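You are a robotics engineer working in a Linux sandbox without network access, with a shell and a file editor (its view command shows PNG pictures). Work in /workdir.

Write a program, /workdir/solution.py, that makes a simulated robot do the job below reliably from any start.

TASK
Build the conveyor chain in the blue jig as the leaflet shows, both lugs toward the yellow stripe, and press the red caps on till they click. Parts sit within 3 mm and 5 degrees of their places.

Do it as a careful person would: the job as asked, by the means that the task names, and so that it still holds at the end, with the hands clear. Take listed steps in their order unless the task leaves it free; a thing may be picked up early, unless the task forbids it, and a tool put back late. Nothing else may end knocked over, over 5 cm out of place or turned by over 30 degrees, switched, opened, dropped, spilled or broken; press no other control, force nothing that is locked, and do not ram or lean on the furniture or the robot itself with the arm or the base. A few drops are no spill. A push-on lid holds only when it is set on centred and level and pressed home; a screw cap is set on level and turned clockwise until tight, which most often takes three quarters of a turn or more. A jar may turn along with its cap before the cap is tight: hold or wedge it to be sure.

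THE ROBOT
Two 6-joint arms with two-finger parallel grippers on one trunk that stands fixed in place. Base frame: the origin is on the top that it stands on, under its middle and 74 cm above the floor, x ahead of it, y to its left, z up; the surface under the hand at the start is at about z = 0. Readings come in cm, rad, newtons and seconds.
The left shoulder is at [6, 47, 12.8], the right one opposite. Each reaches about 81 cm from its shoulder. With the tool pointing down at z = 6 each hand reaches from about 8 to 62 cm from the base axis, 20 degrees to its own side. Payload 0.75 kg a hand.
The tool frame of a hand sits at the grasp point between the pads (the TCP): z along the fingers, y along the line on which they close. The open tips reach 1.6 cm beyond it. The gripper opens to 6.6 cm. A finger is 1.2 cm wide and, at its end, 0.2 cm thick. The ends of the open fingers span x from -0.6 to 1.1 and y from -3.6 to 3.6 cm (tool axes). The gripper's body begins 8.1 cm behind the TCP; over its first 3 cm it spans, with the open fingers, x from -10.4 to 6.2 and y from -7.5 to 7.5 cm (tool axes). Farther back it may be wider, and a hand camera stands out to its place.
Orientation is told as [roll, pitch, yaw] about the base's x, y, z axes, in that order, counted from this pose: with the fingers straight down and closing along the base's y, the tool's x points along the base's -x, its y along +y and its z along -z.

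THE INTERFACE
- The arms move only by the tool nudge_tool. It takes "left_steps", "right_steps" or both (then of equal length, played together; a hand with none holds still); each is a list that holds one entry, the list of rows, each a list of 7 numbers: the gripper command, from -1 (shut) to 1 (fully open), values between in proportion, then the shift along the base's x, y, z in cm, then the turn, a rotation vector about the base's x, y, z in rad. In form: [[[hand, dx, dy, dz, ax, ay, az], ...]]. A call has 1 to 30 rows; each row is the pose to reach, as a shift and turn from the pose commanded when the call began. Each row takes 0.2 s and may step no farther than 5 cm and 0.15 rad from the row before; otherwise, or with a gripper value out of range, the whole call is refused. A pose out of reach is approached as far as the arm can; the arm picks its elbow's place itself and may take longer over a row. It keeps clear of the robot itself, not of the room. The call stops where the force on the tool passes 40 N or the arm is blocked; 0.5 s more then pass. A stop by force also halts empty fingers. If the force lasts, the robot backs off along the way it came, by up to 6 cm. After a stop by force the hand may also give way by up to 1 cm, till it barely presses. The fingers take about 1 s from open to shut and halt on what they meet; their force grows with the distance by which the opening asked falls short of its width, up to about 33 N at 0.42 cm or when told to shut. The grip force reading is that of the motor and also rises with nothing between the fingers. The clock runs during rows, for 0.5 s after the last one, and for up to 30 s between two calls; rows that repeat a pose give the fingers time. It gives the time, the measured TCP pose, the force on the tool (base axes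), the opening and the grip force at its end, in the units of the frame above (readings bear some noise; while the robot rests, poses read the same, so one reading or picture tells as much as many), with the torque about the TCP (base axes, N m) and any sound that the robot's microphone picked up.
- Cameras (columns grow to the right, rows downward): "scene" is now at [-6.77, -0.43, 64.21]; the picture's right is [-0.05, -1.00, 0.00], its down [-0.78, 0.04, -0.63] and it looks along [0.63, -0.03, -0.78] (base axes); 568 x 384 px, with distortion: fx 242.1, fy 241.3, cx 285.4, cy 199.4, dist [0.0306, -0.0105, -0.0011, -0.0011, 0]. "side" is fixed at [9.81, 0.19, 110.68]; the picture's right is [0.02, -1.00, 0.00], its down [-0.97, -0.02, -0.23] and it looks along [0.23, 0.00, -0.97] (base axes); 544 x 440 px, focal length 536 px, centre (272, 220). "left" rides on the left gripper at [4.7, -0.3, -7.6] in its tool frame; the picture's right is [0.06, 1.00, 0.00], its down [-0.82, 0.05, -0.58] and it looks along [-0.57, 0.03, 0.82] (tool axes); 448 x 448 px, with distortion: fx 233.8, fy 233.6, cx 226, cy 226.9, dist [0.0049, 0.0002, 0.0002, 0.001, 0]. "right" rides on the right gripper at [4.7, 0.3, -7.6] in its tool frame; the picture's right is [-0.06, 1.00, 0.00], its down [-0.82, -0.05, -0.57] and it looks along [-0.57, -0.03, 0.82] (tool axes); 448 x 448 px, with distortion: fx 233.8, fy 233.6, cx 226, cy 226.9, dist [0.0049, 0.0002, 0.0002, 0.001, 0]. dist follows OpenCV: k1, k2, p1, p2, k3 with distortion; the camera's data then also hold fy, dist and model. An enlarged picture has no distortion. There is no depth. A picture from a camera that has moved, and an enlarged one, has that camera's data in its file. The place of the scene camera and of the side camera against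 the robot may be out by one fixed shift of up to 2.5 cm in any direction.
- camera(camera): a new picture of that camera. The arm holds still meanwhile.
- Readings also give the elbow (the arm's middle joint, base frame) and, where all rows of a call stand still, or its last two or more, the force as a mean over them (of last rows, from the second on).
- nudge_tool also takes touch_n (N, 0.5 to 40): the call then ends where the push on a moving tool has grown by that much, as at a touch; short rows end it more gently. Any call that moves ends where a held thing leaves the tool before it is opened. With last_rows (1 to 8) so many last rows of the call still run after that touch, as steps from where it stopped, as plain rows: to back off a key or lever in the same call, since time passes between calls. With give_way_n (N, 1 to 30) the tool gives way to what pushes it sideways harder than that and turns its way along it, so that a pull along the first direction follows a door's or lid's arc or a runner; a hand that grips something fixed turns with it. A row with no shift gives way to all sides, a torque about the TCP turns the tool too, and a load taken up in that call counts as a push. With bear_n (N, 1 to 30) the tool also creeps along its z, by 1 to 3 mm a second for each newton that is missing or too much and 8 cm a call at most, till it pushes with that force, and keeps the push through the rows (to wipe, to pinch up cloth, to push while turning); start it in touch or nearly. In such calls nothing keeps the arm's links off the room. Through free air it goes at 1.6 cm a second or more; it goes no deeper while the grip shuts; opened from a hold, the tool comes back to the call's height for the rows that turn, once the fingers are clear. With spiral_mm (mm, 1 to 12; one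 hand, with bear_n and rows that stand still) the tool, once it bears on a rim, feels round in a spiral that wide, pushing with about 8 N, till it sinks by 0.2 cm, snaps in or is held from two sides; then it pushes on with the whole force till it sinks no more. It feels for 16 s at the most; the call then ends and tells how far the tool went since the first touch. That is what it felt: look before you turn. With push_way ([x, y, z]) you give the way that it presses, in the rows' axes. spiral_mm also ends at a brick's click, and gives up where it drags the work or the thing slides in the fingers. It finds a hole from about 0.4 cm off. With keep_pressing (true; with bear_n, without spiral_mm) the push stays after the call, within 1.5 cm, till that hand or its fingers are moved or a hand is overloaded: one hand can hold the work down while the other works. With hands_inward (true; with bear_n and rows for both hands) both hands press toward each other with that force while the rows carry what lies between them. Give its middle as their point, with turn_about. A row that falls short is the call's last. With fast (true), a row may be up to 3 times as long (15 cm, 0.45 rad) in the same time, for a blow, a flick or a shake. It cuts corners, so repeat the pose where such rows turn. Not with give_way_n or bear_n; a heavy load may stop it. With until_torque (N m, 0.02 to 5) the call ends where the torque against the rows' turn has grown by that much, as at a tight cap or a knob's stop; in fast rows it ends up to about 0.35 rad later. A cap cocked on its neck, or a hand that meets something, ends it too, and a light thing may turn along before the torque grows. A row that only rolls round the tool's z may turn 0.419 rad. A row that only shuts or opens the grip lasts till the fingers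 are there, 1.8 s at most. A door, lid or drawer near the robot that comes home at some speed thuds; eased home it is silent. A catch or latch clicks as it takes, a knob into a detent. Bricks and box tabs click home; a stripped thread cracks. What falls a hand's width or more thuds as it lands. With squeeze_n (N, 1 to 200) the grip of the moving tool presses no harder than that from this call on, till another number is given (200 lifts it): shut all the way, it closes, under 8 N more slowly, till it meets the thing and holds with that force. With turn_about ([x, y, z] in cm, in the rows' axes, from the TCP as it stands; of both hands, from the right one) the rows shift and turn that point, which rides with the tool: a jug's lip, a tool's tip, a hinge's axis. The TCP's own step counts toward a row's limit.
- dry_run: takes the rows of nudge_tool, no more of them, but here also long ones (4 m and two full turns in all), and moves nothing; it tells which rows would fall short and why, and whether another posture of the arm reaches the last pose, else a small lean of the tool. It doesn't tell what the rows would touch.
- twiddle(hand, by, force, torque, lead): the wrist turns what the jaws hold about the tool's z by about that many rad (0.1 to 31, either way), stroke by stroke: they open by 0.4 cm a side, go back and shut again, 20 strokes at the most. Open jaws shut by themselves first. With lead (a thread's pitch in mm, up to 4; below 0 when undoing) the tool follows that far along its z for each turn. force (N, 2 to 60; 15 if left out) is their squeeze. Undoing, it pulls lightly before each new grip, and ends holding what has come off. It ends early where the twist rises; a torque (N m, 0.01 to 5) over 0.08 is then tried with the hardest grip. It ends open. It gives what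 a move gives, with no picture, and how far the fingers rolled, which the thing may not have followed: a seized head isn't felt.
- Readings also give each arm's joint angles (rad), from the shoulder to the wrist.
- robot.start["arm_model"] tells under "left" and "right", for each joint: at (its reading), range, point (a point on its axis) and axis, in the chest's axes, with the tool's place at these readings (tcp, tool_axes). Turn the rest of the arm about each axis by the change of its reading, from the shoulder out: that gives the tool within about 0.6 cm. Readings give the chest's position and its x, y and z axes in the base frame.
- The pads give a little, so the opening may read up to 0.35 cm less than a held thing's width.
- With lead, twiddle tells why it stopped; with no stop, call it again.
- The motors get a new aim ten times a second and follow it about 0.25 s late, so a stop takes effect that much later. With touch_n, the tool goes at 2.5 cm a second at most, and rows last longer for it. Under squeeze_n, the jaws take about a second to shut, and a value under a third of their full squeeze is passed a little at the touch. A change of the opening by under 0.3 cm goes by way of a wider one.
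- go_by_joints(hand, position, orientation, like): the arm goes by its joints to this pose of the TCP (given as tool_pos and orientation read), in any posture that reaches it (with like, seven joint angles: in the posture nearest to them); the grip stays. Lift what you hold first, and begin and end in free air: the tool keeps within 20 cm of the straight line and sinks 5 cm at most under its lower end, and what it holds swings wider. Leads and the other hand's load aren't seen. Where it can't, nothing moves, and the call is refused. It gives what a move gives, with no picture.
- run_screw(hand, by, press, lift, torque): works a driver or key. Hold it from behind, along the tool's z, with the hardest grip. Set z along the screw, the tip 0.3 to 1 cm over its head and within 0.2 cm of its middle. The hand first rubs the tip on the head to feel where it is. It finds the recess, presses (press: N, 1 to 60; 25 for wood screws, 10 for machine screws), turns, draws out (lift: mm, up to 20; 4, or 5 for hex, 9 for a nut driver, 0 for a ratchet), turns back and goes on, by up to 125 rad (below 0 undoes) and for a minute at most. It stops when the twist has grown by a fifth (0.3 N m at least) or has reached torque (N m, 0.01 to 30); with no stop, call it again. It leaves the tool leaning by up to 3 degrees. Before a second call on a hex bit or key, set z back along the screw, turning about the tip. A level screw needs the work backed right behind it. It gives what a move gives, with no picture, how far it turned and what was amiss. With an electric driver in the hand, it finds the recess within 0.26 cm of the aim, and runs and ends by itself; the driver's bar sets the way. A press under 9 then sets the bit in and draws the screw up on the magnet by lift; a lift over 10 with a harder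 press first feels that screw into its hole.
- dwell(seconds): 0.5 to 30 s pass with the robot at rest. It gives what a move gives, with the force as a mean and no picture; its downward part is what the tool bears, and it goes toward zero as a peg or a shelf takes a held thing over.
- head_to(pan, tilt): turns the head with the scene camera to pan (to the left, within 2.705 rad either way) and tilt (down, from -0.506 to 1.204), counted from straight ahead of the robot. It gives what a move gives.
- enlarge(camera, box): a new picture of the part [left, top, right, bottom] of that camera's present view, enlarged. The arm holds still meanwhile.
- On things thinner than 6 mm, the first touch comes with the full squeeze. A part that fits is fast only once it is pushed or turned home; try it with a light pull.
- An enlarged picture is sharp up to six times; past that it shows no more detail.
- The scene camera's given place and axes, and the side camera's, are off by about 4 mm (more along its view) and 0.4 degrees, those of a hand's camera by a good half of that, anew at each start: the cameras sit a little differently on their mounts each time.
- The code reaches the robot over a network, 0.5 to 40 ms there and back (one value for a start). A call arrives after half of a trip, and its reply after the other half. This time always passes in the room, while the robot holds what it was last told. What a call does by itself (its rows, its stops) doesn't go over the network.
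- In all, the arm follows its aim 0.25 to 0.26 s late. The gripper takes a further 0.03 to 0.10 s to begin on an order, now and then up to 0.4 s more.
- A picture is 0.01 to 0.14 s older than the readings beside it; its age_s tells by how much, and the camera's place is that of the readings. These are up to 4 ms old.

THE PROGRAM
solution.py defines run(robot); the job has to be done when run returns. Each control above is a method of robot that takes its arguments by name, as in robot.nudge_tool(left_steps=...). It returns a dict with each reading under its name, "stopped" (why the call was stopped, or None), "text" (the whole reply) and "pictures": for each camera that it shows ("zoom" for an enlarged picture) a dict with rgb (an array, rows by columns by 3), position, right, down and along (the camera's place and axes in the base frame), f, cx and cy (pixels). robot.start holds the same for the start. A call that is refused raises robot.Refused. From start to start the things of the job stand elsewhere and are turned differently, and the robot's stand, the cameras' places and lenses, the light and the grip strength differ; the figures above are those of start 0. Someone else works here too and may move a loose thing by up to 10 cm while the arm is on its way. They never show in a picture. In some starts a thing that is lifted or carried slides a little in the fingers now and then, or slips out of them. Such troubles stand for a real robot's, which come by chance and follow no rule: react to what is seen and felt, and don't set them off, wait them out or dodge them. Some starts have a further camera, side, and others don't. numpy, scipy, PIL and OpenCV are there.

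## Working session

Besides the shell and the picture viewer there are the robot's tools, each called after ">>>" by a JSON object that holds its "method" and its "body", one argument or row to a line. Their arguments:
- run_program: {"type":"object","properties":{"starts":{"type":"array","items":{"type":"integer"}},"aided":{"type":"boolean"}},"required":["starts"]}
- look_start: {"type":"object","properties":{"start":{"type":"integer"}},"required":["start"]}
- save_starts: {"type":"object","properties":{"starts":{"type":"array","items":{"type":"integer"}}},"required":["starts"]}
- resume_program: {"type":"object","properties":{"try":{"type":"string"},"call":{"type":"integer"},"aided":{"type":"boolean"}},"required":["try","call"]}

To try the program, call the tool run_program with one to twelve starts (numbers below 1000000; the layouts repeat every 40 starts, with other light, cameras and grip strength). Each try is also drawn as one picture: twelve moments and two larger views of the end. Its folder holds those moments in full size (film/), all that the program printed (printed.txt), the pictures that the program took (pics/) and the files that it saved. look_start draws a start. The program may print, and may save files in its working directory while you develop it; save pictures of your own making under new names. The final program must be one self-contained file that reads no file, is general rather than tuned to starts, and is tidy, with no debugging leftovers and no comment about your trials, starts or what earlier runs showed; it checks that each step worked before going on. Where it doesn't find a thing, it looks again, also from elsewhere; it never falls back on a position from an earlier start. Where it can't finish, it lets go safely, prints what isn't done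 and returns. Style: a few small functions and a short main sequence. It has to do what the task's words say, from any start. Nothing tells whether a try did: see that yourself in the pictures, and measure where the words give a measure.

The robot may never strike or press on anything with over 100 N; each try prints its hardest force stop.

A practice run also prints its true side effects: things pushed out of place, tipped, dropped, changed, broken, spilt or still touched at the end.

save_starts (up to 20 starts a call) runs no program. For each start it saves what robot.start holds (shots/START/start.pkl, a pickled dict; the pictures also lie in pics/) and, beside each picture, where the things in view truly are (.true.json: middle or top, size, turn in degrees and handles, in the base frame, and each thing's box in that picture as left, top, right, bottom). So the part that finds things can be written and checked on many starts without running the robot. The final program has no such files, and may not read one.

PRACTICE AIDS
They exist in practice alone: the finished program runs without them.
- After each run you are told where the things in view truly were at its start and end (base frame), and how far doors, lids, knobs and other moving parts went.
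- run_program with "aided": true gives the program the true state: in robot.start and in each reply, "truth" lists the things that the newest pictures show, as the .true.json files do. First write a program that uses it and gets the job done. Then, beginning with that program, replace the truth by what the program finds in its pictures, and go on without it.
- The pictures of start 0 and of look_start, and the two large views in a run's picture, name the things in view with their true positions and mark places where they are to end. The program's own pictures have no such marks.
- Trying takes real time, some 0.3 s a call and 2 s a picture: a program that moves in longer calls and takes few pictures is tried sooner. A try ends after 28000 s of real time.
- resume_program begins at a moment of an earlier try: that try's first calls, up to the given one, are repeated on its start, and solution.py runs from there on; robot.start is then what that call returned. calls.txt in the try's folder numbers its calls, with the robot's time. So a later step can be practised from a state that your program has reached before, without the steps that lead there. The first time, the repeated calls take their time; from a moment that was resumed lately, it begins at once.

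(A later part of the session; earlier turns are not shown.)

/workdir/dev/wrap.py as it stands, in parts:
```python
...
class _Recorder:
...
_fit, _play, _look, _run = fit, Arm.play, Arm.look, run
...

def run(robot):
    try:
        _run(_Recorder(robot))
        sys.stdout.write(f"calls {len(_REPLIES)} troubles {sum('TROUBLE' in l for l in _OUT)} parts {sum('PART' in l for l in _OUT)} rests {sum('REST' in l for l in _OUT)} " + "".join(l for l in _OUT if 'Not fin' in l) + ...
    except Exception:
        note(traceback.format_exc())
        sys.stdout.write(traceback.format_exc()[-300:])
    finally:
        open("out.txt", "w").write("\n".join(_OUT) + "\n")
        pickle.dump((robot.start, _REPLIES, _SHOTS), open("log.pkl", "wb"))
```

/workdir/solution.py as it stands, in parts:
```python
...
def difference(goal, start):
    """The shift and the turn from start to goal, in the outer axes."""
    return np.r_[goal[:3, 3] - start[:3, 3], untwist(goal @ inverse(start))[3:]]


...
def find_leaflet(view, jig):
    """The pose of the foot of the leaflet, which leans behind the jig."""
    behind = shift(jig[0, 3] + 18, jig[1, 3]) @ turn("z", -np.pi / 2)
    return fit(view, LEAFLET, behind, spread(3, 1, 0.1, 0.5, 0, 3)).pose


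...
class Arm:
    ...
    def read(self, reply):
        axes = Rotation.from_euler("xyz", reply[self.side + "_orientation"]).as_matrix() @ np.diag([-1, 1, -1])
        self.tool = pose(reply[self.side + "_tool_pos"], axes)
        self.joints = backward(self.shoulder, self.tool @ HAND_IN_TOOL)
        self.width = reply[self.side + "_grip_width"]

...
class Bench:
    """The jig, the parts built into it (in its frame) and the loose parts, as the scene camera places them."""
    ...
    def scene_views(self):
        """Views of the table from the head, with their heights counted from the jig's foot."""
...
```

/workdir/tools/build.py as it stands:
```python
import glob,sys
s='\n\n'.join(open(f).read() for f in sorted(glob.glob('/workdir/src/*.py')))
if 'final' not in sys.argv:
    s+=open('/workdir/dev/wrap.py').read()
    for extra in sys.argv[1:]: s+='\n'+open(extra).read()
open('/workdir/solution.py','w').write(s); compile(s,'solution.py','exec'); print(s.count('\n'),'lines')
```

View /workdir/view/a.png

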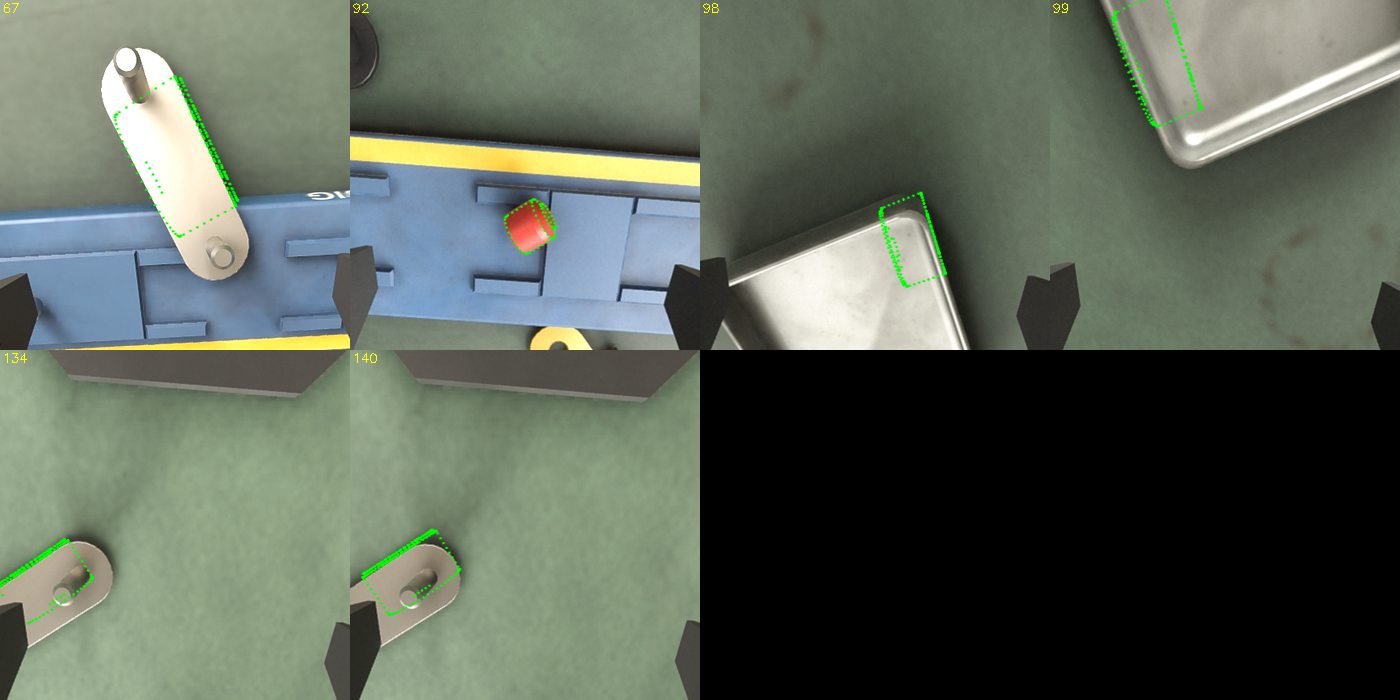

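```bash
cd /workdir && python - <<'E'
s=open('dev/wrap.py').read()
s=s.replace('''def run(robot):
    try:
        _run(_Recorder(robot))
''','''_BENCH, _init = [], Bench.__init__


def _kept_init(self, robot):
    _init(self, robot)
    _BENCH.append(self)


Bench.__init__ = _kept_init


def run(robot):
    try:
        _run(_Recorder(robot))
        if _BENCH and _BENCH[0].leaflet is not None:
            b = _BENCH[0]
            sys.stdout.write(f"leaflet {(difference(find_leaflet(next(b.scene_views()), b.jig), b.leaflet) * [1, 1, 1, 57, 57, 57])[[0, 1, 5]].round(1)} snaps {sum('snap' in l for l in _OUT)} pops {sum('pop' in l for l in _OUT)} ")
''')
open('dev/wrap.py','w').write(s)
E
python tools/build.py && python -c "import ast;ast.parse(open('solution.py').read())" && python -m pyflakes solution.py 2>/dev/null | head; cp -r src keep/src019; cat tools/ev.sh tools/o.sh
```

```text
1536 lines
#!/bin/bash
# ev.sh RUNNO : troubles and repeated steps of all starts of a run
for d in $(ls -d /workdir/runs/$1_start* | sort -V); do
  awk -v n=${d##*/} '/ PART /{key=$3" "$4" "$5; if(key==last && !relay) print n, "AGAIN", $0; last=key; rests=0; relay=($NF!="inf")} / REST /{rests++; if(rests>1) print n,"RETRY after", prev; prev=$0} /TROUBLE|FOUND|RESCUE|leant|out of reach| tap |Error|thud/{if($0!~/PRINT/) print n,$0}' $d/out.txt
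done | sed 's/  */ /g; s/\[ /[/g; s/\b0\././g; s/,//g' | cut -c1-${2:-170}
#!/bin/bash
# o.sh RUN first last : log lines of these calls
awk -v a=$2 -v b=$3 '$1+0>=a && $1+0<=b' $(ls -d /workdir/runs/*$1 | tail -1)/out.txt | grep -v find_parts | sed 's/  */ /g; s/\[ /[/g; s/\b0\././g; s/,//g' | cut -c1-${4:-170}
```

>>> {"method": "run_program", "body": {
  "starts": [42,44,41,46,47,53,54,55,56,57,58,83]
}}

```text
start 42: the program ran to its end; ended at 988 s after 669 calls; force stops 0; side effects: none; picture: runs/019_start42/film.png
truly, at the start (base frame, cm): pin link middle [22.7, 3.1, 2.3], turned -27.0 degrees; lug plate middle [25.1, -27.3, 1.4], turned 23.0 degrees; pin link middle [16.8, 28.4, 2.3], turned -27.0 degrees; lug plate middle [24.8, -44.4, 1.4], turned 149.0 degrees; bush link middle [12.9, 19.8, 1.4], turned -19.0 degrees; inner plate middle [39.6, 27.3, 1.6], turned -94.0 degrees; bush link middle [40.5, -2.2, 1.4], turned -16.0 degrees; inner plate middle [45.6, 26.8, 1.6], turned -97.0 degrees; bush link middle [49.7, -32.3, 1.4], turned -129.0 degrees; inner plate middle [51.5, 26.4, 1.6], turned -94.0 degrees; chain roller middle [37.8, -21.4, 0.9], turned 73.0 degrees; chain roller middle [34.7, -31.0, 0.9], turned -151.0 degrees; chain roller middle [42.1, -12.7, 0.9], turned 62.0 degrees; chain roller middle [16.6, -30.9, 0.9], turned 85.0 degrees; chain roller middle [23.1, -5.8, 0.9], turned -21.0 degrees; chain roller middle [47.7, -41.9, 0.9], turned -107.0 degrees
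truly, at the end (base frame, cm): pin link middle [31.5, -7.3, 3.8], turned -89.0 degrees; lug plate middle [32.0, 5.2, 6.0], turned -91.0 degrees; pin link middle [31.5, 5.3, 3.8], turned 89.0 degrees; lug plate middle [32.0, -7.3, 6.0], turned -90.0 degrees; bush link middle [31.5, 11.6, 3.2], turned 91.0 degrees; inner plate middle [31.6, 11.6, 4.4], turned 91.0 degrees; bush link middle [31.5, -1.0, 3.3], turned 90.0 degrees; inner plate middle [31.5, -1.0, 4.4], turned -90.0 degrees; bush link middle [31.5, -13.6, 3.2], turned -90.0 degrees; inner plate middle [31.5, -13.6, 4.4], turned -91.0 degrees; chain roller middle [31.5, 2.1, 3.2], turned 13.0 degrees; chain roller middle [31.6, -10.5, 3.2], turned -152.0 degrees; chain roller middle [31.6, 8.4, 3.2], turned 92.0 degrees; chain roller middle [31.5, -4.2, 3.2], turned -87.0 degrees; chain roller middle [31.5, 14.7, 3.2], turned -51.0 degrees; chain roller middle [31.5, -16.8, 3.2], turned -92.0 degrees
leaflet [ 0.  0. -0.] snaps 4 pops 0 calls 669 troubles 0 parts 20 rests 22

start 44: the program ran to its end; ended at 942 s after 629 calls; force stops 0; side effects: none; picture: runs/019_start44/film.png
truly, at the start (base frame, cm): pin link middle [48.2, 0.3, 2.3], turned 99.0 degrees; lug plate middle [53.9, -24.6, 1.4], turned -132.0 degrees; pin link middle [47.4, 22.8, 2.3], turned -176.0 degrees; lug plate middle [30.4, -28.7, 1.4], turned 151.0 degrees; bush link middle [48.0, 38.4, 1.4], turned 62.0 degrees; inner plate middle [26.9, 30.8, 1.6], turned -85.0 degrees; bush link middle [43.5, 12.0, 1.4], turned 94.0 degrees; inner plate middle [32.9, 31.2, 1.6], turned -88.0 degrees; bush link middle [28.3, 11.7, 1.4], turned -53.0 degrees; inner plate middle [38.8, 31.6, 1.6], turned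 -85.0 degrees; chain roller middle [29.4, -14.6, 0.9], turned 158.0 degrees; chain roller middle [22.0, -20.6, 0.9], turned 119.0 degrees; chain roller middle [44.9, -22.2, 0.9], turned 111.0 degrees; chain roller middle [61.7, -39.4, 0.9], turned 114.0 degrees; chain roller middle [15.0, -1.4, 0.9], turned -131.0 degrees; chain roller middle [17.0, -32.5, 0.9], turned -170.0 degrees
truly, at the end (base frame, cm): pin link middle [36.5, -2.3, 3.8], turned 91.0 degrees; lug plate middle [37.0, 10.3, 6.0], turned -91.0 degrees; pin link middle [36.5, 10.3, 3.8], turned 89.0 degrees; lug plate middle [37.0, -2.2, 6.0], turned -89.0 degrees; bush link middle [36.5, 16.6, 3.2], turned -89.0 degrees; inner plate middle [36.5, -8.6, 4.4], turned 90.0 degrees; bush link middle [36.5, 4.0, 3.3], turned 90.0 degrees; inner plate middle [36.4, 4.0, 4.4], turned -91.0 degrees; bush link middle [36.5, -8.6, 3.2], turned -90.0 degrees; inner plate middle [36.5, 16.6, 4.4], turned -89.0 degrees; chain roller middle [36.5, 13.4, 3.2], turned -84.0 degrees; chain roller middle [36.5, 7.2, 3.2], turned -17.0 degrees; chain roller middle [36.5, 0.9, 3.2], turned 139.0 degrees; chain roller middle [36.5, -11.7, 3.2], turned 143.0 degrees; chain roller middle [36.4, 19.7, 3.2], turned 108.0 degrees; chain roller middle [36.6, -5.4, 3.2], turned 34.0 degrees
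leaflet [-0.  0. -0.] snaps 4 pops 0 calls 629 troubles 1 parts 22 rests 22

start 41: the program ran to its end; ended at 995 s after 651 calls; force stops 0; side effects: none; picture: runs/019_start41/film.png
truly, at the start (base frame, cm): pin link middle [15.3, 23.7, 2.3], turned 132.0 degrees; lug plate middle [28.2, -35.3, 1.4], turned -163.0 degrees; pin link middle [22.0, 7.1, 2.3], turned -6.0 degrees; lug plate middle [63.5, -34.5, 1.4], turned 42.0 degrees; bush link middle [42.8, 14.0, 1.4], turned -43.0 degrees; inner plate middle [39.3, 26.9, 1.6], turned -76.0 degrees; bush link middle [23.8, -2.0, 1.4], turned 137.0 degrees; inner plate middle [45.1, 28.2, 1.6], turned -79.0 degrees; bush link middle [44.1, -9.0, 1.4], turned 96.0 degrees; inner plate middle [50.9, 29.6, 1.6], turned -76.0 degrees; chain roller middle [23.6, -47.4, 0.9], turned 175.0 degrees; chain roller middle [15.6, -17.6, 0.9], turned -57.0 degrees; chain roller middle [30.3, -23.2, 0.9], turned 59.0 degrees; chain roller middle [50.9, -35.4, 0.9], turned -68.0 degrees; chain roller middle [23.4, -12.6, 0.9], turned -159.0 degrees; chain roller middle [38.1, -45.8, 0.9], turned 65.0 degrees
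truly, at the end (base frame, cm): pin link middle [36.6, 0.3, 3.8], turned -90.0 degrees; lug plate middle [37.1, 0.3, 6.0], turned -90.0 degrees; pin link middle [36.5, -12.3, 3.8], turned 90.0 degrees; lug plate middle [37.1, -12.2, 6.0], turned -90.0 degrees; bush link middle [36.5, 6.6, 3.2], turned -89.0 degrees; inner plate middle [36.6, -18.5, 4.4], turned -90.0 degrees; bush link middle [36.5, -6.0, 3.3], turned 89.0 degrees; inner plate middle [36.5, -5.9, 4.4], turned 89.0 degrees; bush link middle [36.5, -18.6, 3.2], turned 90.0 degrees; inner plate middle [36.5, 6.6, 4.4], turned 91.0 degrees; chain roller middle [36.6, -21.7, 3.2], turned 52.0 degrees; chain roller middle [36.6, 3.5, 3.2], turned 152.0 degrees; chain roller middle [36.6, -2.8, 3.2], turned -46.0 degrees; chain roller middle [36.5, -9.2, 3.2], turned 127.0 degrees; chain roller middle [36.5, 9.7, 3.2], turned -143.0 degrees; chain roller middle [36.6, -15.4, 3.2], turned -98.0 degrees
leaflet [ 0.   0.  -0.1] snaps 4 pops 0 calls 651 troubles 1 parts 22 rests 20

start 46: the program ran to its end; ended at 1114 s after 720 calls; force stops 0; side effects: none; picture: runs/019_start46/film.png
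truly, at the start (base frame, cm): pin link middle [28.1, 17.7, 2.3], turned 166.0 degrees; lug plate middle [10.5, -22.8, 1.4], turned -161.0 degrees; pin link middle [23.2, 28.1, 2.3], turned -95.0 degrees; lug plate middle [61.0, -34.0, 1.4], turned -114.0 degrees; bush link middle [12.6, 14.5, 1.4], turned 36.0 degrees; inner plate middle [43.2, 36.3, 1.6], turned -96.0 degrees; bush link middle [44.1, 12.6, 1.4], turned -98.0 degrees; inner plate middle [49.2, 35.6, 1.6], turned -99.0 degrees; bush link middle [45.2, -2.5, 1.4], turned 106.0 degrees; inner plate middle [55.1, 34.9, 1.6], turned -96.0 degrees; chain roller middle [25.7, -12.8, 0.9], turned 90.0 degrees; chain roller middle [41.9, -24.5, 0.9], turned -20.0 degrees; chain roller middle [33.0, -29.9, 0.9], turned 108.0 degrees; chain roller middle [48.1, -39.8, 0.9], turned 143.0 degrees; chain roller middle [24.6, -41.1, 0.9], turned 63.0 degrees; chain roller middle [30.4, -18.7, 0.9], turned 167.0 degrees
truly, at the end (base frame, cm): pin link middle [36.5, -2.2, 3.8], turned 91.0 degrees; lug plate middle [37.1, 10.3, 6.0], turned -90.0 degrees; pin link middle [36.5, 10.3, 3.8], turned 90.0 degrees; lug plate middle [37.0, -2.2, 6.0], turned -89.0 degrees; bush link middle [36.5, 16.6, 3.2], turned 90.0 degrees; inner plate middle [36.5, 16.6, 4.4], turned -90.0 degrees; bush link middle [36.5, 4.0, 3.3], turned 89.0 degrees; inner plate middle [36.5, 4.1, 4.4], turned -91.0 degrees; bush link middle [36.5, -8.6, 3.2], turned 89.0 degrees; inner plate middle [36.5, -8.6, 4.4], turned -91.0 degrees; chain roller middle [36.5, 19.7, 3.2], turned -45.0 degrees; chain roller middle [36.6, 7.2, 3.2], turned 129.0 degrees; chain roller middle [36.5, 0.9, 3.2], turned 2.0 degrees; chain roller middle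 [36.6, -5.4, 3.2], turned -172.0 degrees; chain roller middle [36.5, -11.7, 3.2], turned -60.0 degrees; chain roller middle [36.5, 13.4, 3.2], turned -88.0 degrees
leaflet [ 0.  0. -0.] snaps 4 pops 0 calls 720 troubles 1 parts 23 rests 21

start 47: the program ran to its end; ended at 930 s after 622 calls; force stops 0; side effects: none; picture: runs/019_start47/film.png
truly, at the start (base frame, cm): pin link middle [11.3, 8.4, 2.3], turned 140.0 degrees; lug plate middle [48.4, -35.0, 1.4], turned -9.0 degrees; pin link middle [22.5, 28.0, 2.3], turned 176.0 degrees; lug plate middle [46.0, -25.0, 1.4], turned 2.0 degrees; bush link middle [42.9, 24.8, 1.4], turned -27.0 degrees; inner plate middle [35.7, 38.3, 1.6], turned -77.0 degrees; bush link middle [56.1, 27.8, 1.4], turned -179.0 degrees; inner plate middle [41.6, 39.5, 1.6], turned -80.0 degrees; bush link middle [47.1, -1.8, 1.4], turned 49.0 degrees; inner plate middle [47.5, 40.8, 1.6], turned -77.0 degrees; chain roller middle [50.3, 11.2, 0.9], turned -20.0 degrees; chain roller middle [30.2, 6.3, 0.9], turned 54.0 degrees; chain roller middle [42.2, -11.7, 0.9], turned 58.0 degrees; chain roller middle [55.7, -25.2, 0.9], turned -116.0 degrees; chain roller middle [9.5, -18.9, 0.9], turned 171.0 degrees; chain roller middle [19.9, -3.5, 0.9], turned 4.0 degrees
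truly, at the end (base frame, cm): pin link middle [36.5, -2.3, 3.8], turned 90.0 degrees; lug plate middle [37.0, -2.3, 6.0], turned -90.0 degrees; pin link middle [36.5, 10.3, 3.8], turned -90.0 degrees; lug plate middle [37.1, 10.2, 6.0], turned -90.0 degrees; bush link middle [36.5, 3.9, 3.3], turned -91.0 degrees; inner plate middle [36.5, -8.6, 4.4], turned 91.0 degrees; bush link middle [36.5, 16.6, 3.2], turned 91.0 degrees; inner plate middle [36.5, 4.0, 4.4], turned 89.0 degrees; bush link middle [36.5, -8.6, 3.2], turned 91.0 degrees; inner plate middle [36.5, 16.6, 4.4], turned 91.0 degrees; chain roller middle [36.5, 19.7, 3.2], turned -80.0 degrees; chain roller middle [36.5, 13.4, 3.2], turned -66.0 degrees; chain roller middle [36.4, 0.7, 3.2], turned -47.0 degrees; chain roller middle [36.6, -11.7, 3.2], turned -131.0 degrees; chain roller middle [36.5, -5.5, 3.2], turned -10.0 degrees; chain roller middle [36.5, 7.0, 3.2], turned -101.0 degrees
leaflet [-0.  -0.   0.1] snaps 4 pops 0 calls 622 troubles 0 parts 21 rests 21

start 53: the program ran to its end; ended at 1059 s after 683 calls; force stops 0; side effects: none; picture: runs/019_start53/film.png
truly, at the start (base frame, cm): pin link middle [28.3, 11.1, 2.3], turned 154.0 degrees; lug plate middle [9.4, -9.1, 1.4], turned -81.0 degrees; pin link middle [28.1, 39.6, 2.3], turned -127.0 degrees; lug plate middle [27.4, -12.4, 1.4], turned 71.0 degrees; bush link middle [24.8, 24.9, 1.4], turned -180.0 degrees; inner plate middle [42.5, 34.8, 1.6], turned -110.0 degrees; bush link middle [45.3, 12.7, 1.4], turned -124.0 degrees; inner plate middle [48.2, 32.7, 1.6], turned -113.0 degrees; bush link middle [39.2, -29.4, 1.4], turned 36.0 degrees; inner plate middle [53.8, 30.5, 1.6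], turned -110.0 degrees; chain roller middle [59.3, -25.9, 0.9], turned -4.0 degrees; chain roller middle [50.4, -21.9, 0.9], turned -158.0 degrees; chain roller middle [30.8, -41.4, 0.9], turned 79.0 degrees; chain roller middle [38.5, -44.7, 0.9], turned -53.0 degrees; chain roller middle [19.8, -29.9, 0.9], turned 30.0 degrees; chain roller middle [55.9, -33.0, 0.9], turned 32.0 degrees
truly, at the end (base frame, cm): pin link middle [36.5, -2.3, 3.8], turned 90.0 degrees; lug plate middle [37.0, 10.3, 6.0], turned -91.0 degrees; pin link middle [36.5, 10.3, 3.8], turned -91.0 degrees; lug plate middle [37.0, -2.3, 6.0], turned -89.0 degrees; bush link middle [36.5, 16.6, 3.2], turned -90.0 degrees; inner plate middle [36.5, 16.6, 4.4], turned -90.0 degrees; bush link middle [36.4, 4.0, 3.3], turned 90.0 degrees; inner plate middle [36.4, 4.0, 4.4], turned 90.0 degrees; bush link middle [36.5, -8.6, 3.2], turned -90.0 degrees; inner plate middle [36.5, -8.6, 4.4], turned -90.0 degrees; chain roller middle [36.5, 13.4, 3.2], turned 45.0 degrees; chain roller middle [36.5, 19.7, 3.2], turned -54.0 degrees; chain roller middle [36.5, -5.4, 3.2], turned -27.0 degrees; chain roller middle [36.4, -11.8, 3.2], turned -113.0 degrees; chain roller middle [36.4, 7.2, 3.2], turned -146.0 degrees; chain roller middle [36.4, 0.9, 3.2], turned 138.0 degrees
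leaflet [-0.3 -0.   0.1] snaps 4 pops 0 calls 683 troubles 0 parts 22 rests 20

start 54: the program ran to its end; ended at 1250 s after 796 calls; force stops 0; side effects: none; picture: runs/019_start54/film.png
truly, at the start (base frame, cm): pin link middle [20.8, -3.5, 2.3], turned -160.0 degrees; lug plate middle [23.0, -32.0, 1.4], turned 92.0 degrees; pin link middle [23.6, 16.3, 2.3], turned 55.0 degrees; lug plate middle [26.3, -18.0, 1.4], turned -166.0 degrees; bush link middle [7.6, 11.8, 1.4], turned 168.0 degrees; inner plate middle [44.3, 35.0, 1.6], turned -83.0 degrees; bush link middle [45.1, 5.5, 1.4], turned 175.0 degrees; inner plate middle [50.2, 35.6, 1.6], turned -86.0 degrees; bush link middle [45.7, -5.0, 1.4], turned 93.0 degrees; inner plate middle [56.2, 36.2, 1.6], turned -83.0 degrees; chain roller middle [46.8, -33.1, 0.9], turned -155.0 degrees; chain roller middle [55.5, -42.6, 0.9], turned 3.0 degrees; chain roller middle [41.2, -18.4, 0.9], turned -75.0 degrees; chain roller middle [50.5, -13.3, 0.9], turned -97.0 degrees; chain roller middle [52.6, -21.9, 0.9], turned -67.0 degrees; chain roller middle [46.6, -41.9, 0.9], turned 56.0 degrees
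truly, at the end (base frame, cm): pin link middle [36.5, -2.3, 3.8], turned 90.0 degrees; lug plate middle [37.0, -2.2, 6.0], turned -90.0 degrees; pin link middle [36.4, 10.4, 3.8], turned -90.0 degrees; lug plate middle [37.0, 10.4, 6.0], turned -90.0 degrees; bush link middle [36.5, 16.6, 3.2], turned 89.0 degrees; inner plate middle [36.5, -8.6, 4.4], turned 90.0 degrees; bush link middle [36.4, 4.0, 3.3], turned -90.0 degrees; inner plate middle [36.5, 4.1, 4.4], turned -90.0 degrees; bush link middle [36.5, -8.6, 3.2], turned 90.0 degrees; inner plate middle [36.4, 16.6, 4.4], turned 89.0 degrees; chain roller middle [36.4, 0.9, 3.2], turned 116.0 degrees; chain roller middle [36.5, -11.8, 3.2], turned 32.0 degrees; chain roller middle [36.4, 13.5, 3.2], turned -153.0 degrees; chain roller middle [36.4, 19.8, 3.2], turned -66.0 degrees; chain roller middle [36.5, 7.2, 3.2], turned -54.0 degrees; chain roller middle [36.5, -5.5, 3.2], turned 173.0 degrees
leaflet [0. 0. 0.] snaps 4 pops 0 calls 796 troubles 0 parts 23 rests 22

start 55: the program ran to its end; ended at 1008 s after 683 calls; force stops 0; side effects: none; picture: runs/019_start55/film.png
truly, at the start (base frame, cm): pin link middle [11.1, 21.2, 2.3], turned 156.0 degrees; lug plate middle [12.0, -20.6, 1.4], turned -125.0 degrees; pin link middle [21.2, 30.7, 2.3], turned 53.0 degrees; lug plate middle [58.2, -34.7, 1.4], turned -65.0 degrees; bush link middle [55.2, 31.6, 1.4], turned 102.0 degrees; inner plate middle [30.3, 36.8, 1.6], turned -101.0 degrees; bush link middle [23.9, 16.5, 1.4], turned 60.0 degrees; inner plate middle [36.2, 35.5, 1.6], turned -104.0 degrees; bush link middle [42.2, -3.6, 1.4], turned 24.0 degrees; inner plate middle [42.0, 34.3, 1.6], turned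 -101.0 degrees; chain roller middle [20.2, -27.7, 0.9], turned 106.0 degrees; chain roller middle [22.3, -8.6, 0.9], turned 125.0 degrees; chain roller middle [37.3, -39.5, 0.9], turned -84.0 degrees; chain roller middle [20.7, 8.3, 0.9], turned 85.0 degrees; chain roller middle [38.9, -18.2, 0.9], turned -59.0 degrees; chain roller middle [27.1, -28.1, 0.9], turned 137.0 degrees
truly, at the end (base frame, cm): pin link middle [31.5, -2.3, 3.8], turned -90.0 degrees; lug plate middle [32.0, 10.4, 6.0], turned -90.0 degrees; pin link middle [31.5, 10.4, 3.8], turned 90.0 degrees; lug plate middle [32.1, -2.3, 6.0], turned -90.0 degrees; bush link middle [31.5, 16.6, 3.2], turned 90.0 degrees; inner plate middle [31.5, 16.6, 4.4], turned 90.0 degrees; bush link middle [31.5, 4.0, 3.3], turned 91.0 degrees; inner plate middle [31.5, 4.1, 4.4], turned 91.0 degrees; bush link middle [31.5, -8.6, 3.2], turned 89.0 degrees; inner plate middle [31.5, -8.7, 4.4], turned -90.0 degrees; chain roller middle [31.6, 0.9, 3.2], turned -44.0 degrees; chain roller middle [31.5, 13.5, 3.2], turned 122.0 degrees; chain roller middle [31.5, -11.8, 3.2], turned 66.0 degrees; chain roller middle [31.4, 19.7, 3.2], turned -34.0 degrees; chain roller middle [31.4, 7.2, 3.2], turned 137.0 degrees; chain roller middle [31.6, -5.5, 3.2], turned 2.0 degrees
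leaflet [ 0.1 -0.1  0.9] snaps 4 pops 0 calls 683 troubles 0 parts 21 rests 23

start 56: the program ran to its end; ended at 909 s after 613 calls; force stops 0; side effects: none; picture: runs/019_start56/film.png
truly, at the start (base frame, cm): pin link middle [17.0, 23.9, 2.3], turned -27.0 degrees; lug plate middle [37.6, -25.5, 1.4], turned -57.0 degrees; pin link middle [30.1, 31.9, 2.3], turned 148.0 degrees; lug plate middle [24.9, -24.7, 1.4], turned -177.0 degrees; bush link middle [48.4, 23.2, 1.4], turned -142.0 degrees; inner plate middle [45.2, 39.0, 1.6], turned -111.0 degrees; bush link middle [47.0, 7.8, 1.4], turned 83.0 degrees; inner plate middle [50.8, 36.7, 1.6], turned -114.0 degrees; bush link middle [29.6, 5.6, 1.4], turned -113.0 degrees; inner plate middle [56.3, 34.5, 1.6], turned -111.0 degrees; chain roller middle [21.6, -2.9, 0.9], turned 59.0 degrees; chain roller middle [27.1, -38.5, 0.9], turned 31.0 degrees; chain roller middle [42.0, -44.2, 0.9], turned -49.0 degrees; chain roller middle [18.1, -31.4, 0.9], turned -97.0 degrees; chain roller middle [43.7, -34.2, 0.9], turned 5.0 degrees; chain roller middle [44.1, -4.4, 0.9], turned -30.0 degrees
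truly, at the end (base frame, cm): pin link middle [36.6, -2.3, 3.8], turned -90.0 degrees; lug plate middle [37.1, -2.3, 6.0], turned -90.0 degrees; pin link middle [36.5, 10.3, 3.8], turned -89.0 degrees; lug plate middle [37.0, 10.3, 6.0], turned -89.0 degrees; bush link middle [36.5, 16.6, 3.2], turned -90.0 degrees; inner plate middle [36.4, 16.6, 4.4], turned -90.0 degrees; bush link middle [36.5, 4.0, 3.3], turned 91.0 degrees; inner plate middle [36.6, 4.0, 4.4], turned -90.0 degrees; bush link middle [36.5, -8.6, 3.2], turned 89.0 degrees; inner plate middle [36.5, -8.7, 4.4], turned 89.0 degrees; chain roller middle [36.4, 19.8, 3.2], turned 120.0 degrees; chain roller middle [36.5, -5.5, 3.2], turned 121.0 degrees; chain roller middle [36.5, -11.8, 3.2], turned 117.0 degrees; chain roller middle [36.5, 7.2, 3.2], turned 67.0 degrees; chain roller middle [36.6, 0.9, 3.2], turned -175.0 degrees; chain roller middle [36.5, 13.5, 3.2], turned 91.0 degrees
leaflet [ 0.   0.9 -0. ] snaps 4 pops 0 calls 613 troubles 0 parts 21 rests 20

start 57: the program ran to its end; ended at 952 s after 641 calls; force stops 0; side effects: none; picture: runs/019_start57/film.png
truly, at the start (base frame, cm): pin link middle [3.9, 22.4, 2.3], turned -159.0 degrees; lug plate middle [38.2, -14.2, 1.4], turned 94.0 degrees; pin link middle [17.1, 20.1, 2.3], turned -76.0 degrees; lug plate middle [18.1, -2.1, 1.4], turned -85.0 degrees; bush link middle [32.9, 43.3, 1.4], turned -176.0 degrees; inner plate middle [27.2, 33.2, 1.6], turned -83.0 degrees; bush link middle [35.0, 12.7, 1.4], turned 4.0 degrees; inner plate middle [33.1, 33.8, 1.6], turned -86.0 degrees; bush link middle [39.0, -1.3, 1.4], turned 91.0 degrees; inner plate middle [39.1, 34.4, 1.6], turned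 -83.0 degrees; chain roller middle [5.5, -18.6, 0.9], turned -83.0 degrees; chain roller middle [31.3, -22.7, 0.9], turned 70.0 degrees; chain roller middle [55.1, -19.2, 0.9], turned -25.0 degrees; chain roller middle [45.4, -23.0, 0.9], turned -16.0 degrees; chain roller middle [0.8, -29.6, 0.9], turned -168.0 degrees; chain roller middle [24.5, -19.4, 0.9], turned -35.0 degrees
truly, at the end (base frame, cm): pin link middle [26.4, 10.3, 3.8], turned -90.0 degrees; lug plate middle [27.0, -2.4, 6.0], turned -90.0 degrees; pin link middle [26.5, -2.3, 3.8], turned 90.0 degrees; lug plate middle [27.0, 10.3, 6.0], turned -91.0 degrees; bush link middle [26.5, 16.6, 3.2], turned 90.0 degrees; inner plate middle [26.5, -8.7, 4.4], turned 90.0 degrees; bush link middle [26.5, 4.0, 3.3], turned 91.0 degrees; inner plate middle [26.4, 4.0, 4.4], turned 91.0 degrees; bush link middle [26.5, -8.6, 3.2], turned 90.0 degrees; inner plate middle [26.4, 16.6, 4.4], turned -90.0 degrees; chain roller middle [26.5, 19.8, 3.2], turned -157.0 degrees; chain roller middle [26.5, 0.8, 3.2], turned 69.0 degrees; chain roller middle [26.5, 13.5, 3.2], turned 5.0 degrees; chain roller middle [26.4, -5.4, 3.2], turned 148.0 degrees; chain roller middle [26.4, -11.8, 3.2], turned 160.0 degrees; chain roller middle [26.5, 7.1, 3.2], turned 174.0 degrees
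leaflet [-0.  0. -0.] snaps 4 pops 0 calls 641 troubles 1 parts 21 rests 21

start 58: the program ran to its end; ended at 1020 s after 667 calls; force stops 0; side effects: none; picture: runs/019_start58/film.png
truly, at the start (base frame, cm): pin link middle [35.0, -5.0, 2.3], turned 165.0 degrees; lug plate middle [19.5, -26.2, 1.4], turned 74.0 degrees; pin link middle [11.2, 5.6, 2.3], turned -75.0 degrees; lug plate middle [49.6, -42.5, 1.4], turned 17.0 degrees; bush link middle [7.4, 20.0, 1.4], turned -155.0 degrees; inner plate middle [28.1, 26.0, 1.6], turned -76.0 degrees; bush link middle [36.0, 3.7, 1.4], turned 17.0 degrees; inner plate middle [34.0, 27.3, 1.6], turned -79.0 degrees; bush link middle [34.4, -16.0, 1.4], turned 114.0 degrees; inner plate middle [39.8, 28.7, 1.6], turned -76.0 degrees; chain roller middle [9.1, -14.9, 0.9], turned 71.0 degrees; chain roller middle [18.1, -46.3, 0.9], turned 160.0 degrees; chain roller middle [34.5, -26.6, 0.9], turned 96.0 degrees; chain roller middle [28.1, -40.6, 0.9], turned 145.0 degrees; chain roller middle [5.0, -34.1, 0.9], turned 142.0 degrees; chain roller middle [31.9, -49.1, 0.9], turned -132.0 degrees
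truly, at the end (base frame, cm): pin link middle [26.5, -12.3, 3.8], turned 91.0 degrees; lug plate middle [27.0, 0.3, 6.0], turned -90.0 degrees; pin link middle [26.5, 0.3, 3.8], turned -90.0 degrees; lug plate middle [27.0, -12.3, 6.0], turned -90.0 degrees; bush link middle [26.5, 6.6, 3.2], turned 90.0 degrees; inner plate middle [26.5, -18.5, 4.4], turned -91.0 degrees; bush link middle [26.5, -6.0, 3.3], turned -91.0 degrees; inner plate middle [26.5, -6.0, 4.4], turned 89.0 degrees; bush link middle [26.5, -18.6, 3.2], turned 90.0 degrees; inner plate middle [26.5, 6.6, 4.4], turned -90.0 degrees; chain roller middle [26.5, 9.8, 3.2], turned -116.0 degrees; chain roller middle [26.5, -15.4, 3.2], turned 173.0 degrees; chain roller middle [26.6, 3.5, 3.2], turned 171.0 degrees; chain roller middle [26.5, -9.1, 3.2], turned -140.0 degrees; chain roller middle [26.5, -2.8, 3.2], turned -161.0 degrees; chain roller middle [26.5, -21.7, 3.2], turned -43.0 degrees
leaflet [-0.  0.  0.] snaps 4 pops 0 calls 667 troubles 2 parts 23 rests 20

start 83: the program ran to its end; ended at 1014 s after 689 calls; force stops 0; side effects: none; picture: runs/019_start83/film.png
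truly, at the start (base frame, cm): pin link middle [33.6, -7.7, 2.3], turned 105.0 degrees; lug plate middle [14.6, -29.9, 1.4], turned -79.0 degrees; pin link middle [12.8, 9.9, 2.3], turned -82.0 degrees; lug plate middle [28.9, -37.5, 1.4], turned -48.0 degrees; bush link middle [34.7, 13.2, 1.4], turned 66.0 degrees; inner plate middle [15.6, 30.6, 1.6], turned -86.0 degrees; bush link middle [16.0, -11.7, 1.4], turned 115.0 degrees; inner plate middle [21.6, 31.0, 1.6], turned -89.0 degrees; bush link middle [50.7, -28.4, 1.4], turned -173.0 degrees; inner plate middle [27.6, 31.3, 1.6], turned -86.0 degrees; chain roller middle [40.5, -8.4, 0.9], turned -76.0 degrees; chain roller middle [37.8, -29.7, 0.9], turned -111.0 degrees; chain roller middle [39.8, -19.9, 0.9], turned 68.0 degrees; chain roller middle [-0.9, -23.8, 0.9], turned -78.0 degrees; chain roller middle [6.0, -18.6, 0.9], turned 163.0 degrees; chain roller middle [31.4, -18.0, 0.9], turned -52.0 degrees
truly, at the end (base frame, cm): pin link middle [26.5, -2.3, 3.8], turned 90.0 degrees; lug plate middle [27.0, 10.3, 6.0], turned -91.0 degrees; pin link middle [26.5, 10.3, 3.8], turned 89.0 degrees; lug plate middle [27.0, -2.3, 6.0], turned -90.0 degrees; bush link middle [26.5, 16.6, 3.2], turned -89.0 degrees; inner plate middle [26.5, -8.6, 4.4], turned 89.0 degrees; bush link middle [26.5, 4.0, 3.3], turned -90.0 degrees; inner plate middle [26.5, 4.0, 4.4], turned 91.0 degrees; bush link middle [26.5, -8.6, 3.2], turned -91.0 degrees; inner plate middle [26.5, 16.6, 4.4], turned 91.0 degrees; chain roller middle [26.5, 19.7, 3.2], turned 119.0 degrees; chain roller middle [26.5, -11.8, 3.2], turned 159.0 degrees; chain roller middle [26.5, 0.8, 3.2], turned 8.0 degrees; chain roller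 middle [26.5, -5.5, 3.2], turned -108.0 degrees; chain roller middle [26.5, 7.2, 3.2], turned -4.0 degrees; chain roller middle [26.6, 13.5, 3.2], turned -111.0 degrees
leaflet [-0.  0. -0.] snaps 4 pops 0 calls 689 troubles 2 parts 22 rests 20
```

```bash
cd /workdir && bash tools/ev.sh 019; grep -h SPOT runs/019*/out.txt | head -20
```

```text
019_start41 366 TROUBLE the inner plate slipped out of the fingers
019_start41 AGAIN 386 PART inner plate 2 [27.32 -16.65 -. ] right .03 [. . 180.] inf
019_start42 RETRY after 52 REST pin link [.04 .03 .32 -.12 -.13 .09]
019_start42 RETRY after 437 REST inner plate [.08 .1 .31 .24 -.16 .09]
019_start44 RETRY after 47 REST pin link [.15 -.01 .29 .11 -.4 -.04]
019_start44 RETRY after 107 REST bush link [.05 .1 1.89 .48 -.58 -.23]
019_start44 436 TROUBLE the lug plate is not seen where it should be
019_start44 AGAIN 451 PART lug plate -1 [20.43 3.19 .03] left .01 [. 180. .] inf
019_start46 283 TROUBLE something is in the way of the right hand
019_start47 RETRY after 99 REST bush link [-.09 .1 2.32 .2 .25 -. ]
019_start54 RETRY after 329 REST roller [-.23 .02 1.8 .4 .68 -.22]
019_start54 RETRY after 339 REST roller [-.07 -.01 1.75 .49 .6 .02]
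019_start55 RETRY after 232 REST roller [.15 .08 1.8 -.03 -.45 .21]
019_start55 RETRY after 238 REST roller [.07 .11 1.83 .15 -.22 .01]
019_start55 RETRY after 244 REST roller [.14 .13 1.76 .27 -.45 .18]
019_start57 87 TROUBLE the bush link is not seen where it should be
019_start57 AGAIN 103 PART bush link 2 [40.39 3.83 -.08] left .51 [10. 70. .] inf
019_start57 RETRY after 123 REST bush link [.09 .02 3.4 .03 .06 -.22]
019_start58 58 TROUBLE the pin link is not seen where it should be
019_start58 AGAIN 73 PART pin link 1 [35.81 -10.3 -.02] right .35 [. 90. .] inf
019_start58 416 TROUBLE something is in the way of the left hand
019_start58 AGAIN 447 PART inner plate 0 [15.88 -.08 -.03] right .01 [. . 180.] inf
019_start83 379 TROUBLE the inner plate slipped out of the fingers
019_start83 AGAIN 400 PART inner plate 2 [16.4 30.93 1.48] left 2.03 [20. . .] inf
019_start83 490 TROUBLE the lug plate is not seen where it should be
 386 SPOT [ 26.46 -15.99] 0.00 [ 27.32 -16.65  -0.    -0.     0.01  -1.03]
 451 SPOT [20.42  3.1 ] 0.00 [20.43  3.19  0.03  0.01  0.01  0.8 ]
 313 SPOT [16.08  0.25] 0.00 [15.99  0.19  0.05  0.    0.01 -0.  ]
 103 SPOT [40.51  3.74] 0.04 [40.39  3.83 -0.08  0.01  0.01  1.55]
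  73 SPOT [ 35.9  -10.08] 0.00 [ 35.81 -10.3   -0.02  -0.01   0.01  -0.  ]
 447 SPOT [15.39  0.21] 0.00 [15.88 -0.08 -0.03  0.   -0.01  1.58]
 400 SPOT [16.31 30.95] 0.05 [16.4  30.93  1.48  0.05 -0.02 -1.49]
 507 SPOT [ 19.99 -23.82] 0.00 [ 19.87 -23.91   0.05  -0.    -0.    -1.12]
```

View /workdir/runs/019_start56/film.png

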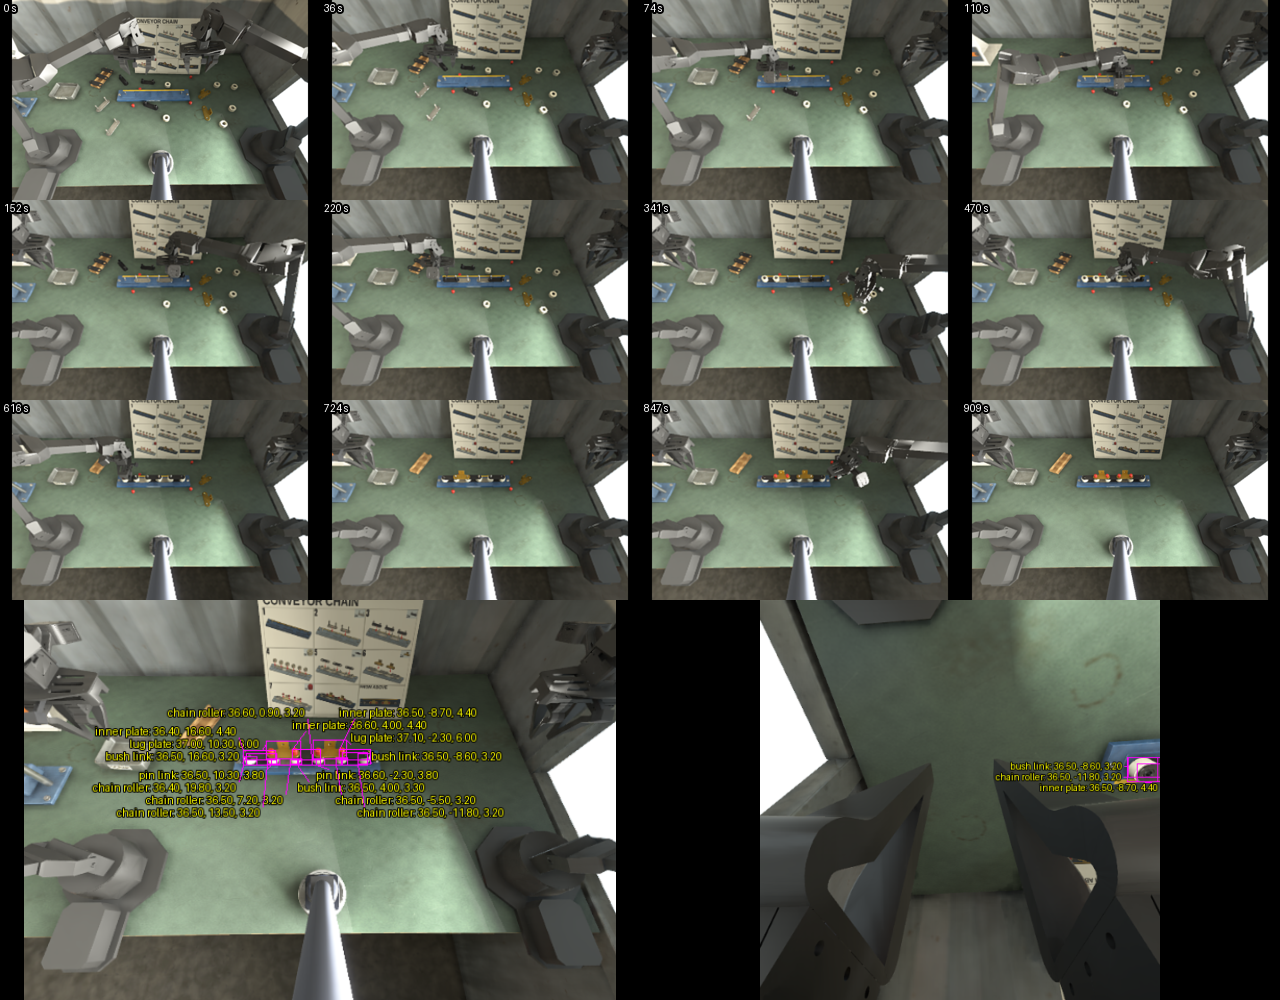

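```bash
cd /workdir && cat tools/leaf.py; python tools/leaf.py 019 2>&1 | tail -14; bash tools/o.sh 019_start46 276 290; echo; bash tools/o.sh 019_start58 409 422
```

```text
"""leaf.py GLOB: shift of the leaflet (px) between the first scene picture and the last film frame"""
import sys,glob,cv2,numpy as np
out=[]
for d in sorted(glob.glob('/workdir/runs/'+sys.argv[1])):
    F=sorted(glob.glob(d+'/film/*.png')); S=glob.glob(d+'/pics/00[3-9]_scene.png')
    if not S: continue
    a,b=cv2.imread(S[0],0),cv2.imread(F[-1],0); best=(0,)
    for k in np.arange(.9,1.25,.01):
        t=cv2.resize(a,None,fx=k,fy=k); x0,y0=int(230*k),int(20*k); T=t[y0:int(80*k),x0:int(340*k)]
        r=cv2.matchTemplate(b[:160],T,cv2.TM_CCOEFF_NORMED); j,i=np.unravel_index(r.argmax(),r.shape)
        if r.max()>best[0]: best=(r.max(),i-x0,j-y0,t,k)
    s,i,j,t,k=best; x0,y0=int(245*k),int(265*k); r=cv2.matchTemplate(b,t[y0:int(345*k),x0:int(325*k)],cv2.TM_CCOEFF_NORMED); J,I=np.unravel_index(r.argmax(),r.shape)
    out.append(f"{d.split('/')[-1].replace('_start','/')}:{i-I+x0},{j-J+y0}"+('' if s>.7 else f'?{s:.1f}'))
print(' '.join(out))

 276 r settle 449.50 [36.19 8.38 5.65] [. -.02 -.08 -.08 .12 .13] w 3.25 F [.1 1.0 1.4]
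 277 r move 451.00 [36.28 8.49 4.92] [.09 .06 .17 -.04 .11 -.13] w 3.25 F [-1.4 -1.4 3.6]
 278 r move 452.60 [36.33 8.61 4.81] [.14 .18 .79 .41 -.15 -.06] w 3.26 F [-.4 .4 11.2]
 278 REST roller [-.2 .14 1.77 .15 .41 -.06]
 279 r move 454.30 [36.4 8.7 5.91] [.07 .09 -.43 -.47 .23 -.11] w 3.25 F [-.8 .5 -3.1]
 280 fit see_load 156 .76 [.04 -. .03 -.15 -3.17 -.13] z 5.25
 280 fit see_load 156 .76 [.04 -. .04 -.07 -3.22 -.24] z 5.25
 280 HELD [.49 -.01 -.5 21.38 -22.3 -87.67]
 280 fit learn 487 .69 [-.18 .14 .02 .47 .2 -.13] z -.01
 280 ALIGN [-.12 -.15 -.23 2.68 -1.64 .14]
 281 r settle 456.10 [36.24 9.19 6.77] [-.08 .68 1.09 1.19 -.67 .22] w 3.25 F [2.0 3.9 10.4]
 282 r settle 457.70 [36.25 8.18 4.92] [-.06 -.33 -.75 -.69 .24 .17] w 3.25 F [.8 2.8 4.1]
 283 r settle 459.20 [36.47 8.25 5.27] [.16 -.26 -.41 -.37 .38 -.31] w 3.25 F [-.4 .7 3.4]
 283 PRINT Looking again as something is in the way of the right hand.
 283 TROUBLE something is in the way of the right hand
 284 r move 461.40 [36.54 8.32 9.57] [.06 .07 -.43 -.47 .19 .25] w 3.25 F [-.8 .6 -4.1]
 285 r move 466.10 [16.08 .15 10.57] [.28 .15 .57 -.03 .61 -.07] w 3.25 F [3.5 8.4 .1]
 286 r settle 467.70 [15.9 .11 6.87] [.1 .1 .26 -.2 .63 -.03] w 3.25 F [1.4 .9 2.7]
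 287 r move 469.20 [15.93 -.05 2.7 ] [.14 -.05 .08 -.19 .16 -.11] w 3.25 F [.1 .4 2.1]
 288 r move 470.80 [15.91 .02 1.77] [.11 .02 -.03 -.21 .13 -.1 ] w 3.25 F [.1 1.3 1.4]
 289 r move 472.40 [15.9 .04 .9 ] [.1 .04 .03 -.23 .09 -.03] w 3.25 F [.0 1.8 3.0]
 290 r move 473.90 [15.82 .13 .8 ] [.02 .13 .8 .02 .46 .06] w 3.25 F [1.6 -2.0 11.7]

 409 l move 639.60 [34.44 27.06 10.2 ] [.02 .16 .2 -.04 -.46 .57] w 2.73 F [.6 .6 -4.4]
 410 l move 645.70 [26.92 -6.65 9.46] [-.09 .13 -.54 .9 .37 -.18] w 2.73 F [-3.8 11.1 -3.2]
 411 l settle 647.20 [26.99 -6.48 6.86] [-.02 .3 -.55 1.06 .43 .41] w 2.73 F [-1.5 5.2 -.6]
 412 fit see_load 259 .74 [.04 . -.32 .92 .7 .09] z 7.14
 412 fit see_load 259 .75 [.03 .01 -.34 1.37 .89 .01] z 7.12
 412 HELD [-.04 -.01 .28 .7 10.71 -.05]
 412 fit learn 880 .71 [-.02 .21 .06 .27 .62 -.03] z .05
 412 ALIGN [.06 -.01 -2.08 -1.49 1.09 -.67]
 413 l settle 649.20 [26.96 -6.65 6.21] [-.08 -.13 .09 -.06 -.07 .01] w 2.73 F [-.5 .7 .9]
 414 l settle 650.70 [27.64 -6.56 5.69] [.6 -.05 .91 -1.08 -.47 .58] w 2.73 F [3.0 -2.7 12.4]
 415 l settle 652.20 [26.73 -6.5 4.32] [-.31 .01 -.45 .51 .22 -.41] w 2.73 F [2.2 -1.5 7.8]
 416 l settle 653.80 [26.81 -6.5 4.32] [-.22 .02 -.45 .39 .33 -.15] w 2.73 F [-.3 -1.2 1.8]
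 416 PRINT Looking again as something is in the way of the left hand.
 416 TROUBLE something is in the way of the left hand
 417 l move 656.00 [26.83 -6.51 9.9 ] [.02 -.02 -.1 -.11 .21 -.36] w 2.73 F [-.8 -.2 -3.8]
 418 l move 662.50 [16.05 -.02 10.26] [.05 -.11 .26 1.07 .26 .08] w 2.73 F [2.2 -9.9 .6]
 419 l settle 664.10 [15.97 .13 5.73] [-.03 .04 .01 1.42 .22 -.51] w 2.73 F [.5 5.3 -.3]
 420 l move 665.60 [15.99 .05 1.93] [-.01 -.04 .2 .1 .21 .16] w 2.73 F [.9 -.8 1.6]
 421 l move 667.20 [16. -.02 1.24] [.01 -.12 .21 .1 .33 .06] w 2.73 F [-.5 -.8 2.2]
 422 l move 668.70 [15.98 .1 .53] [-.01 .01 .19 .1 .33 .05] w 2.73 F [.4 -.5 .9]
```

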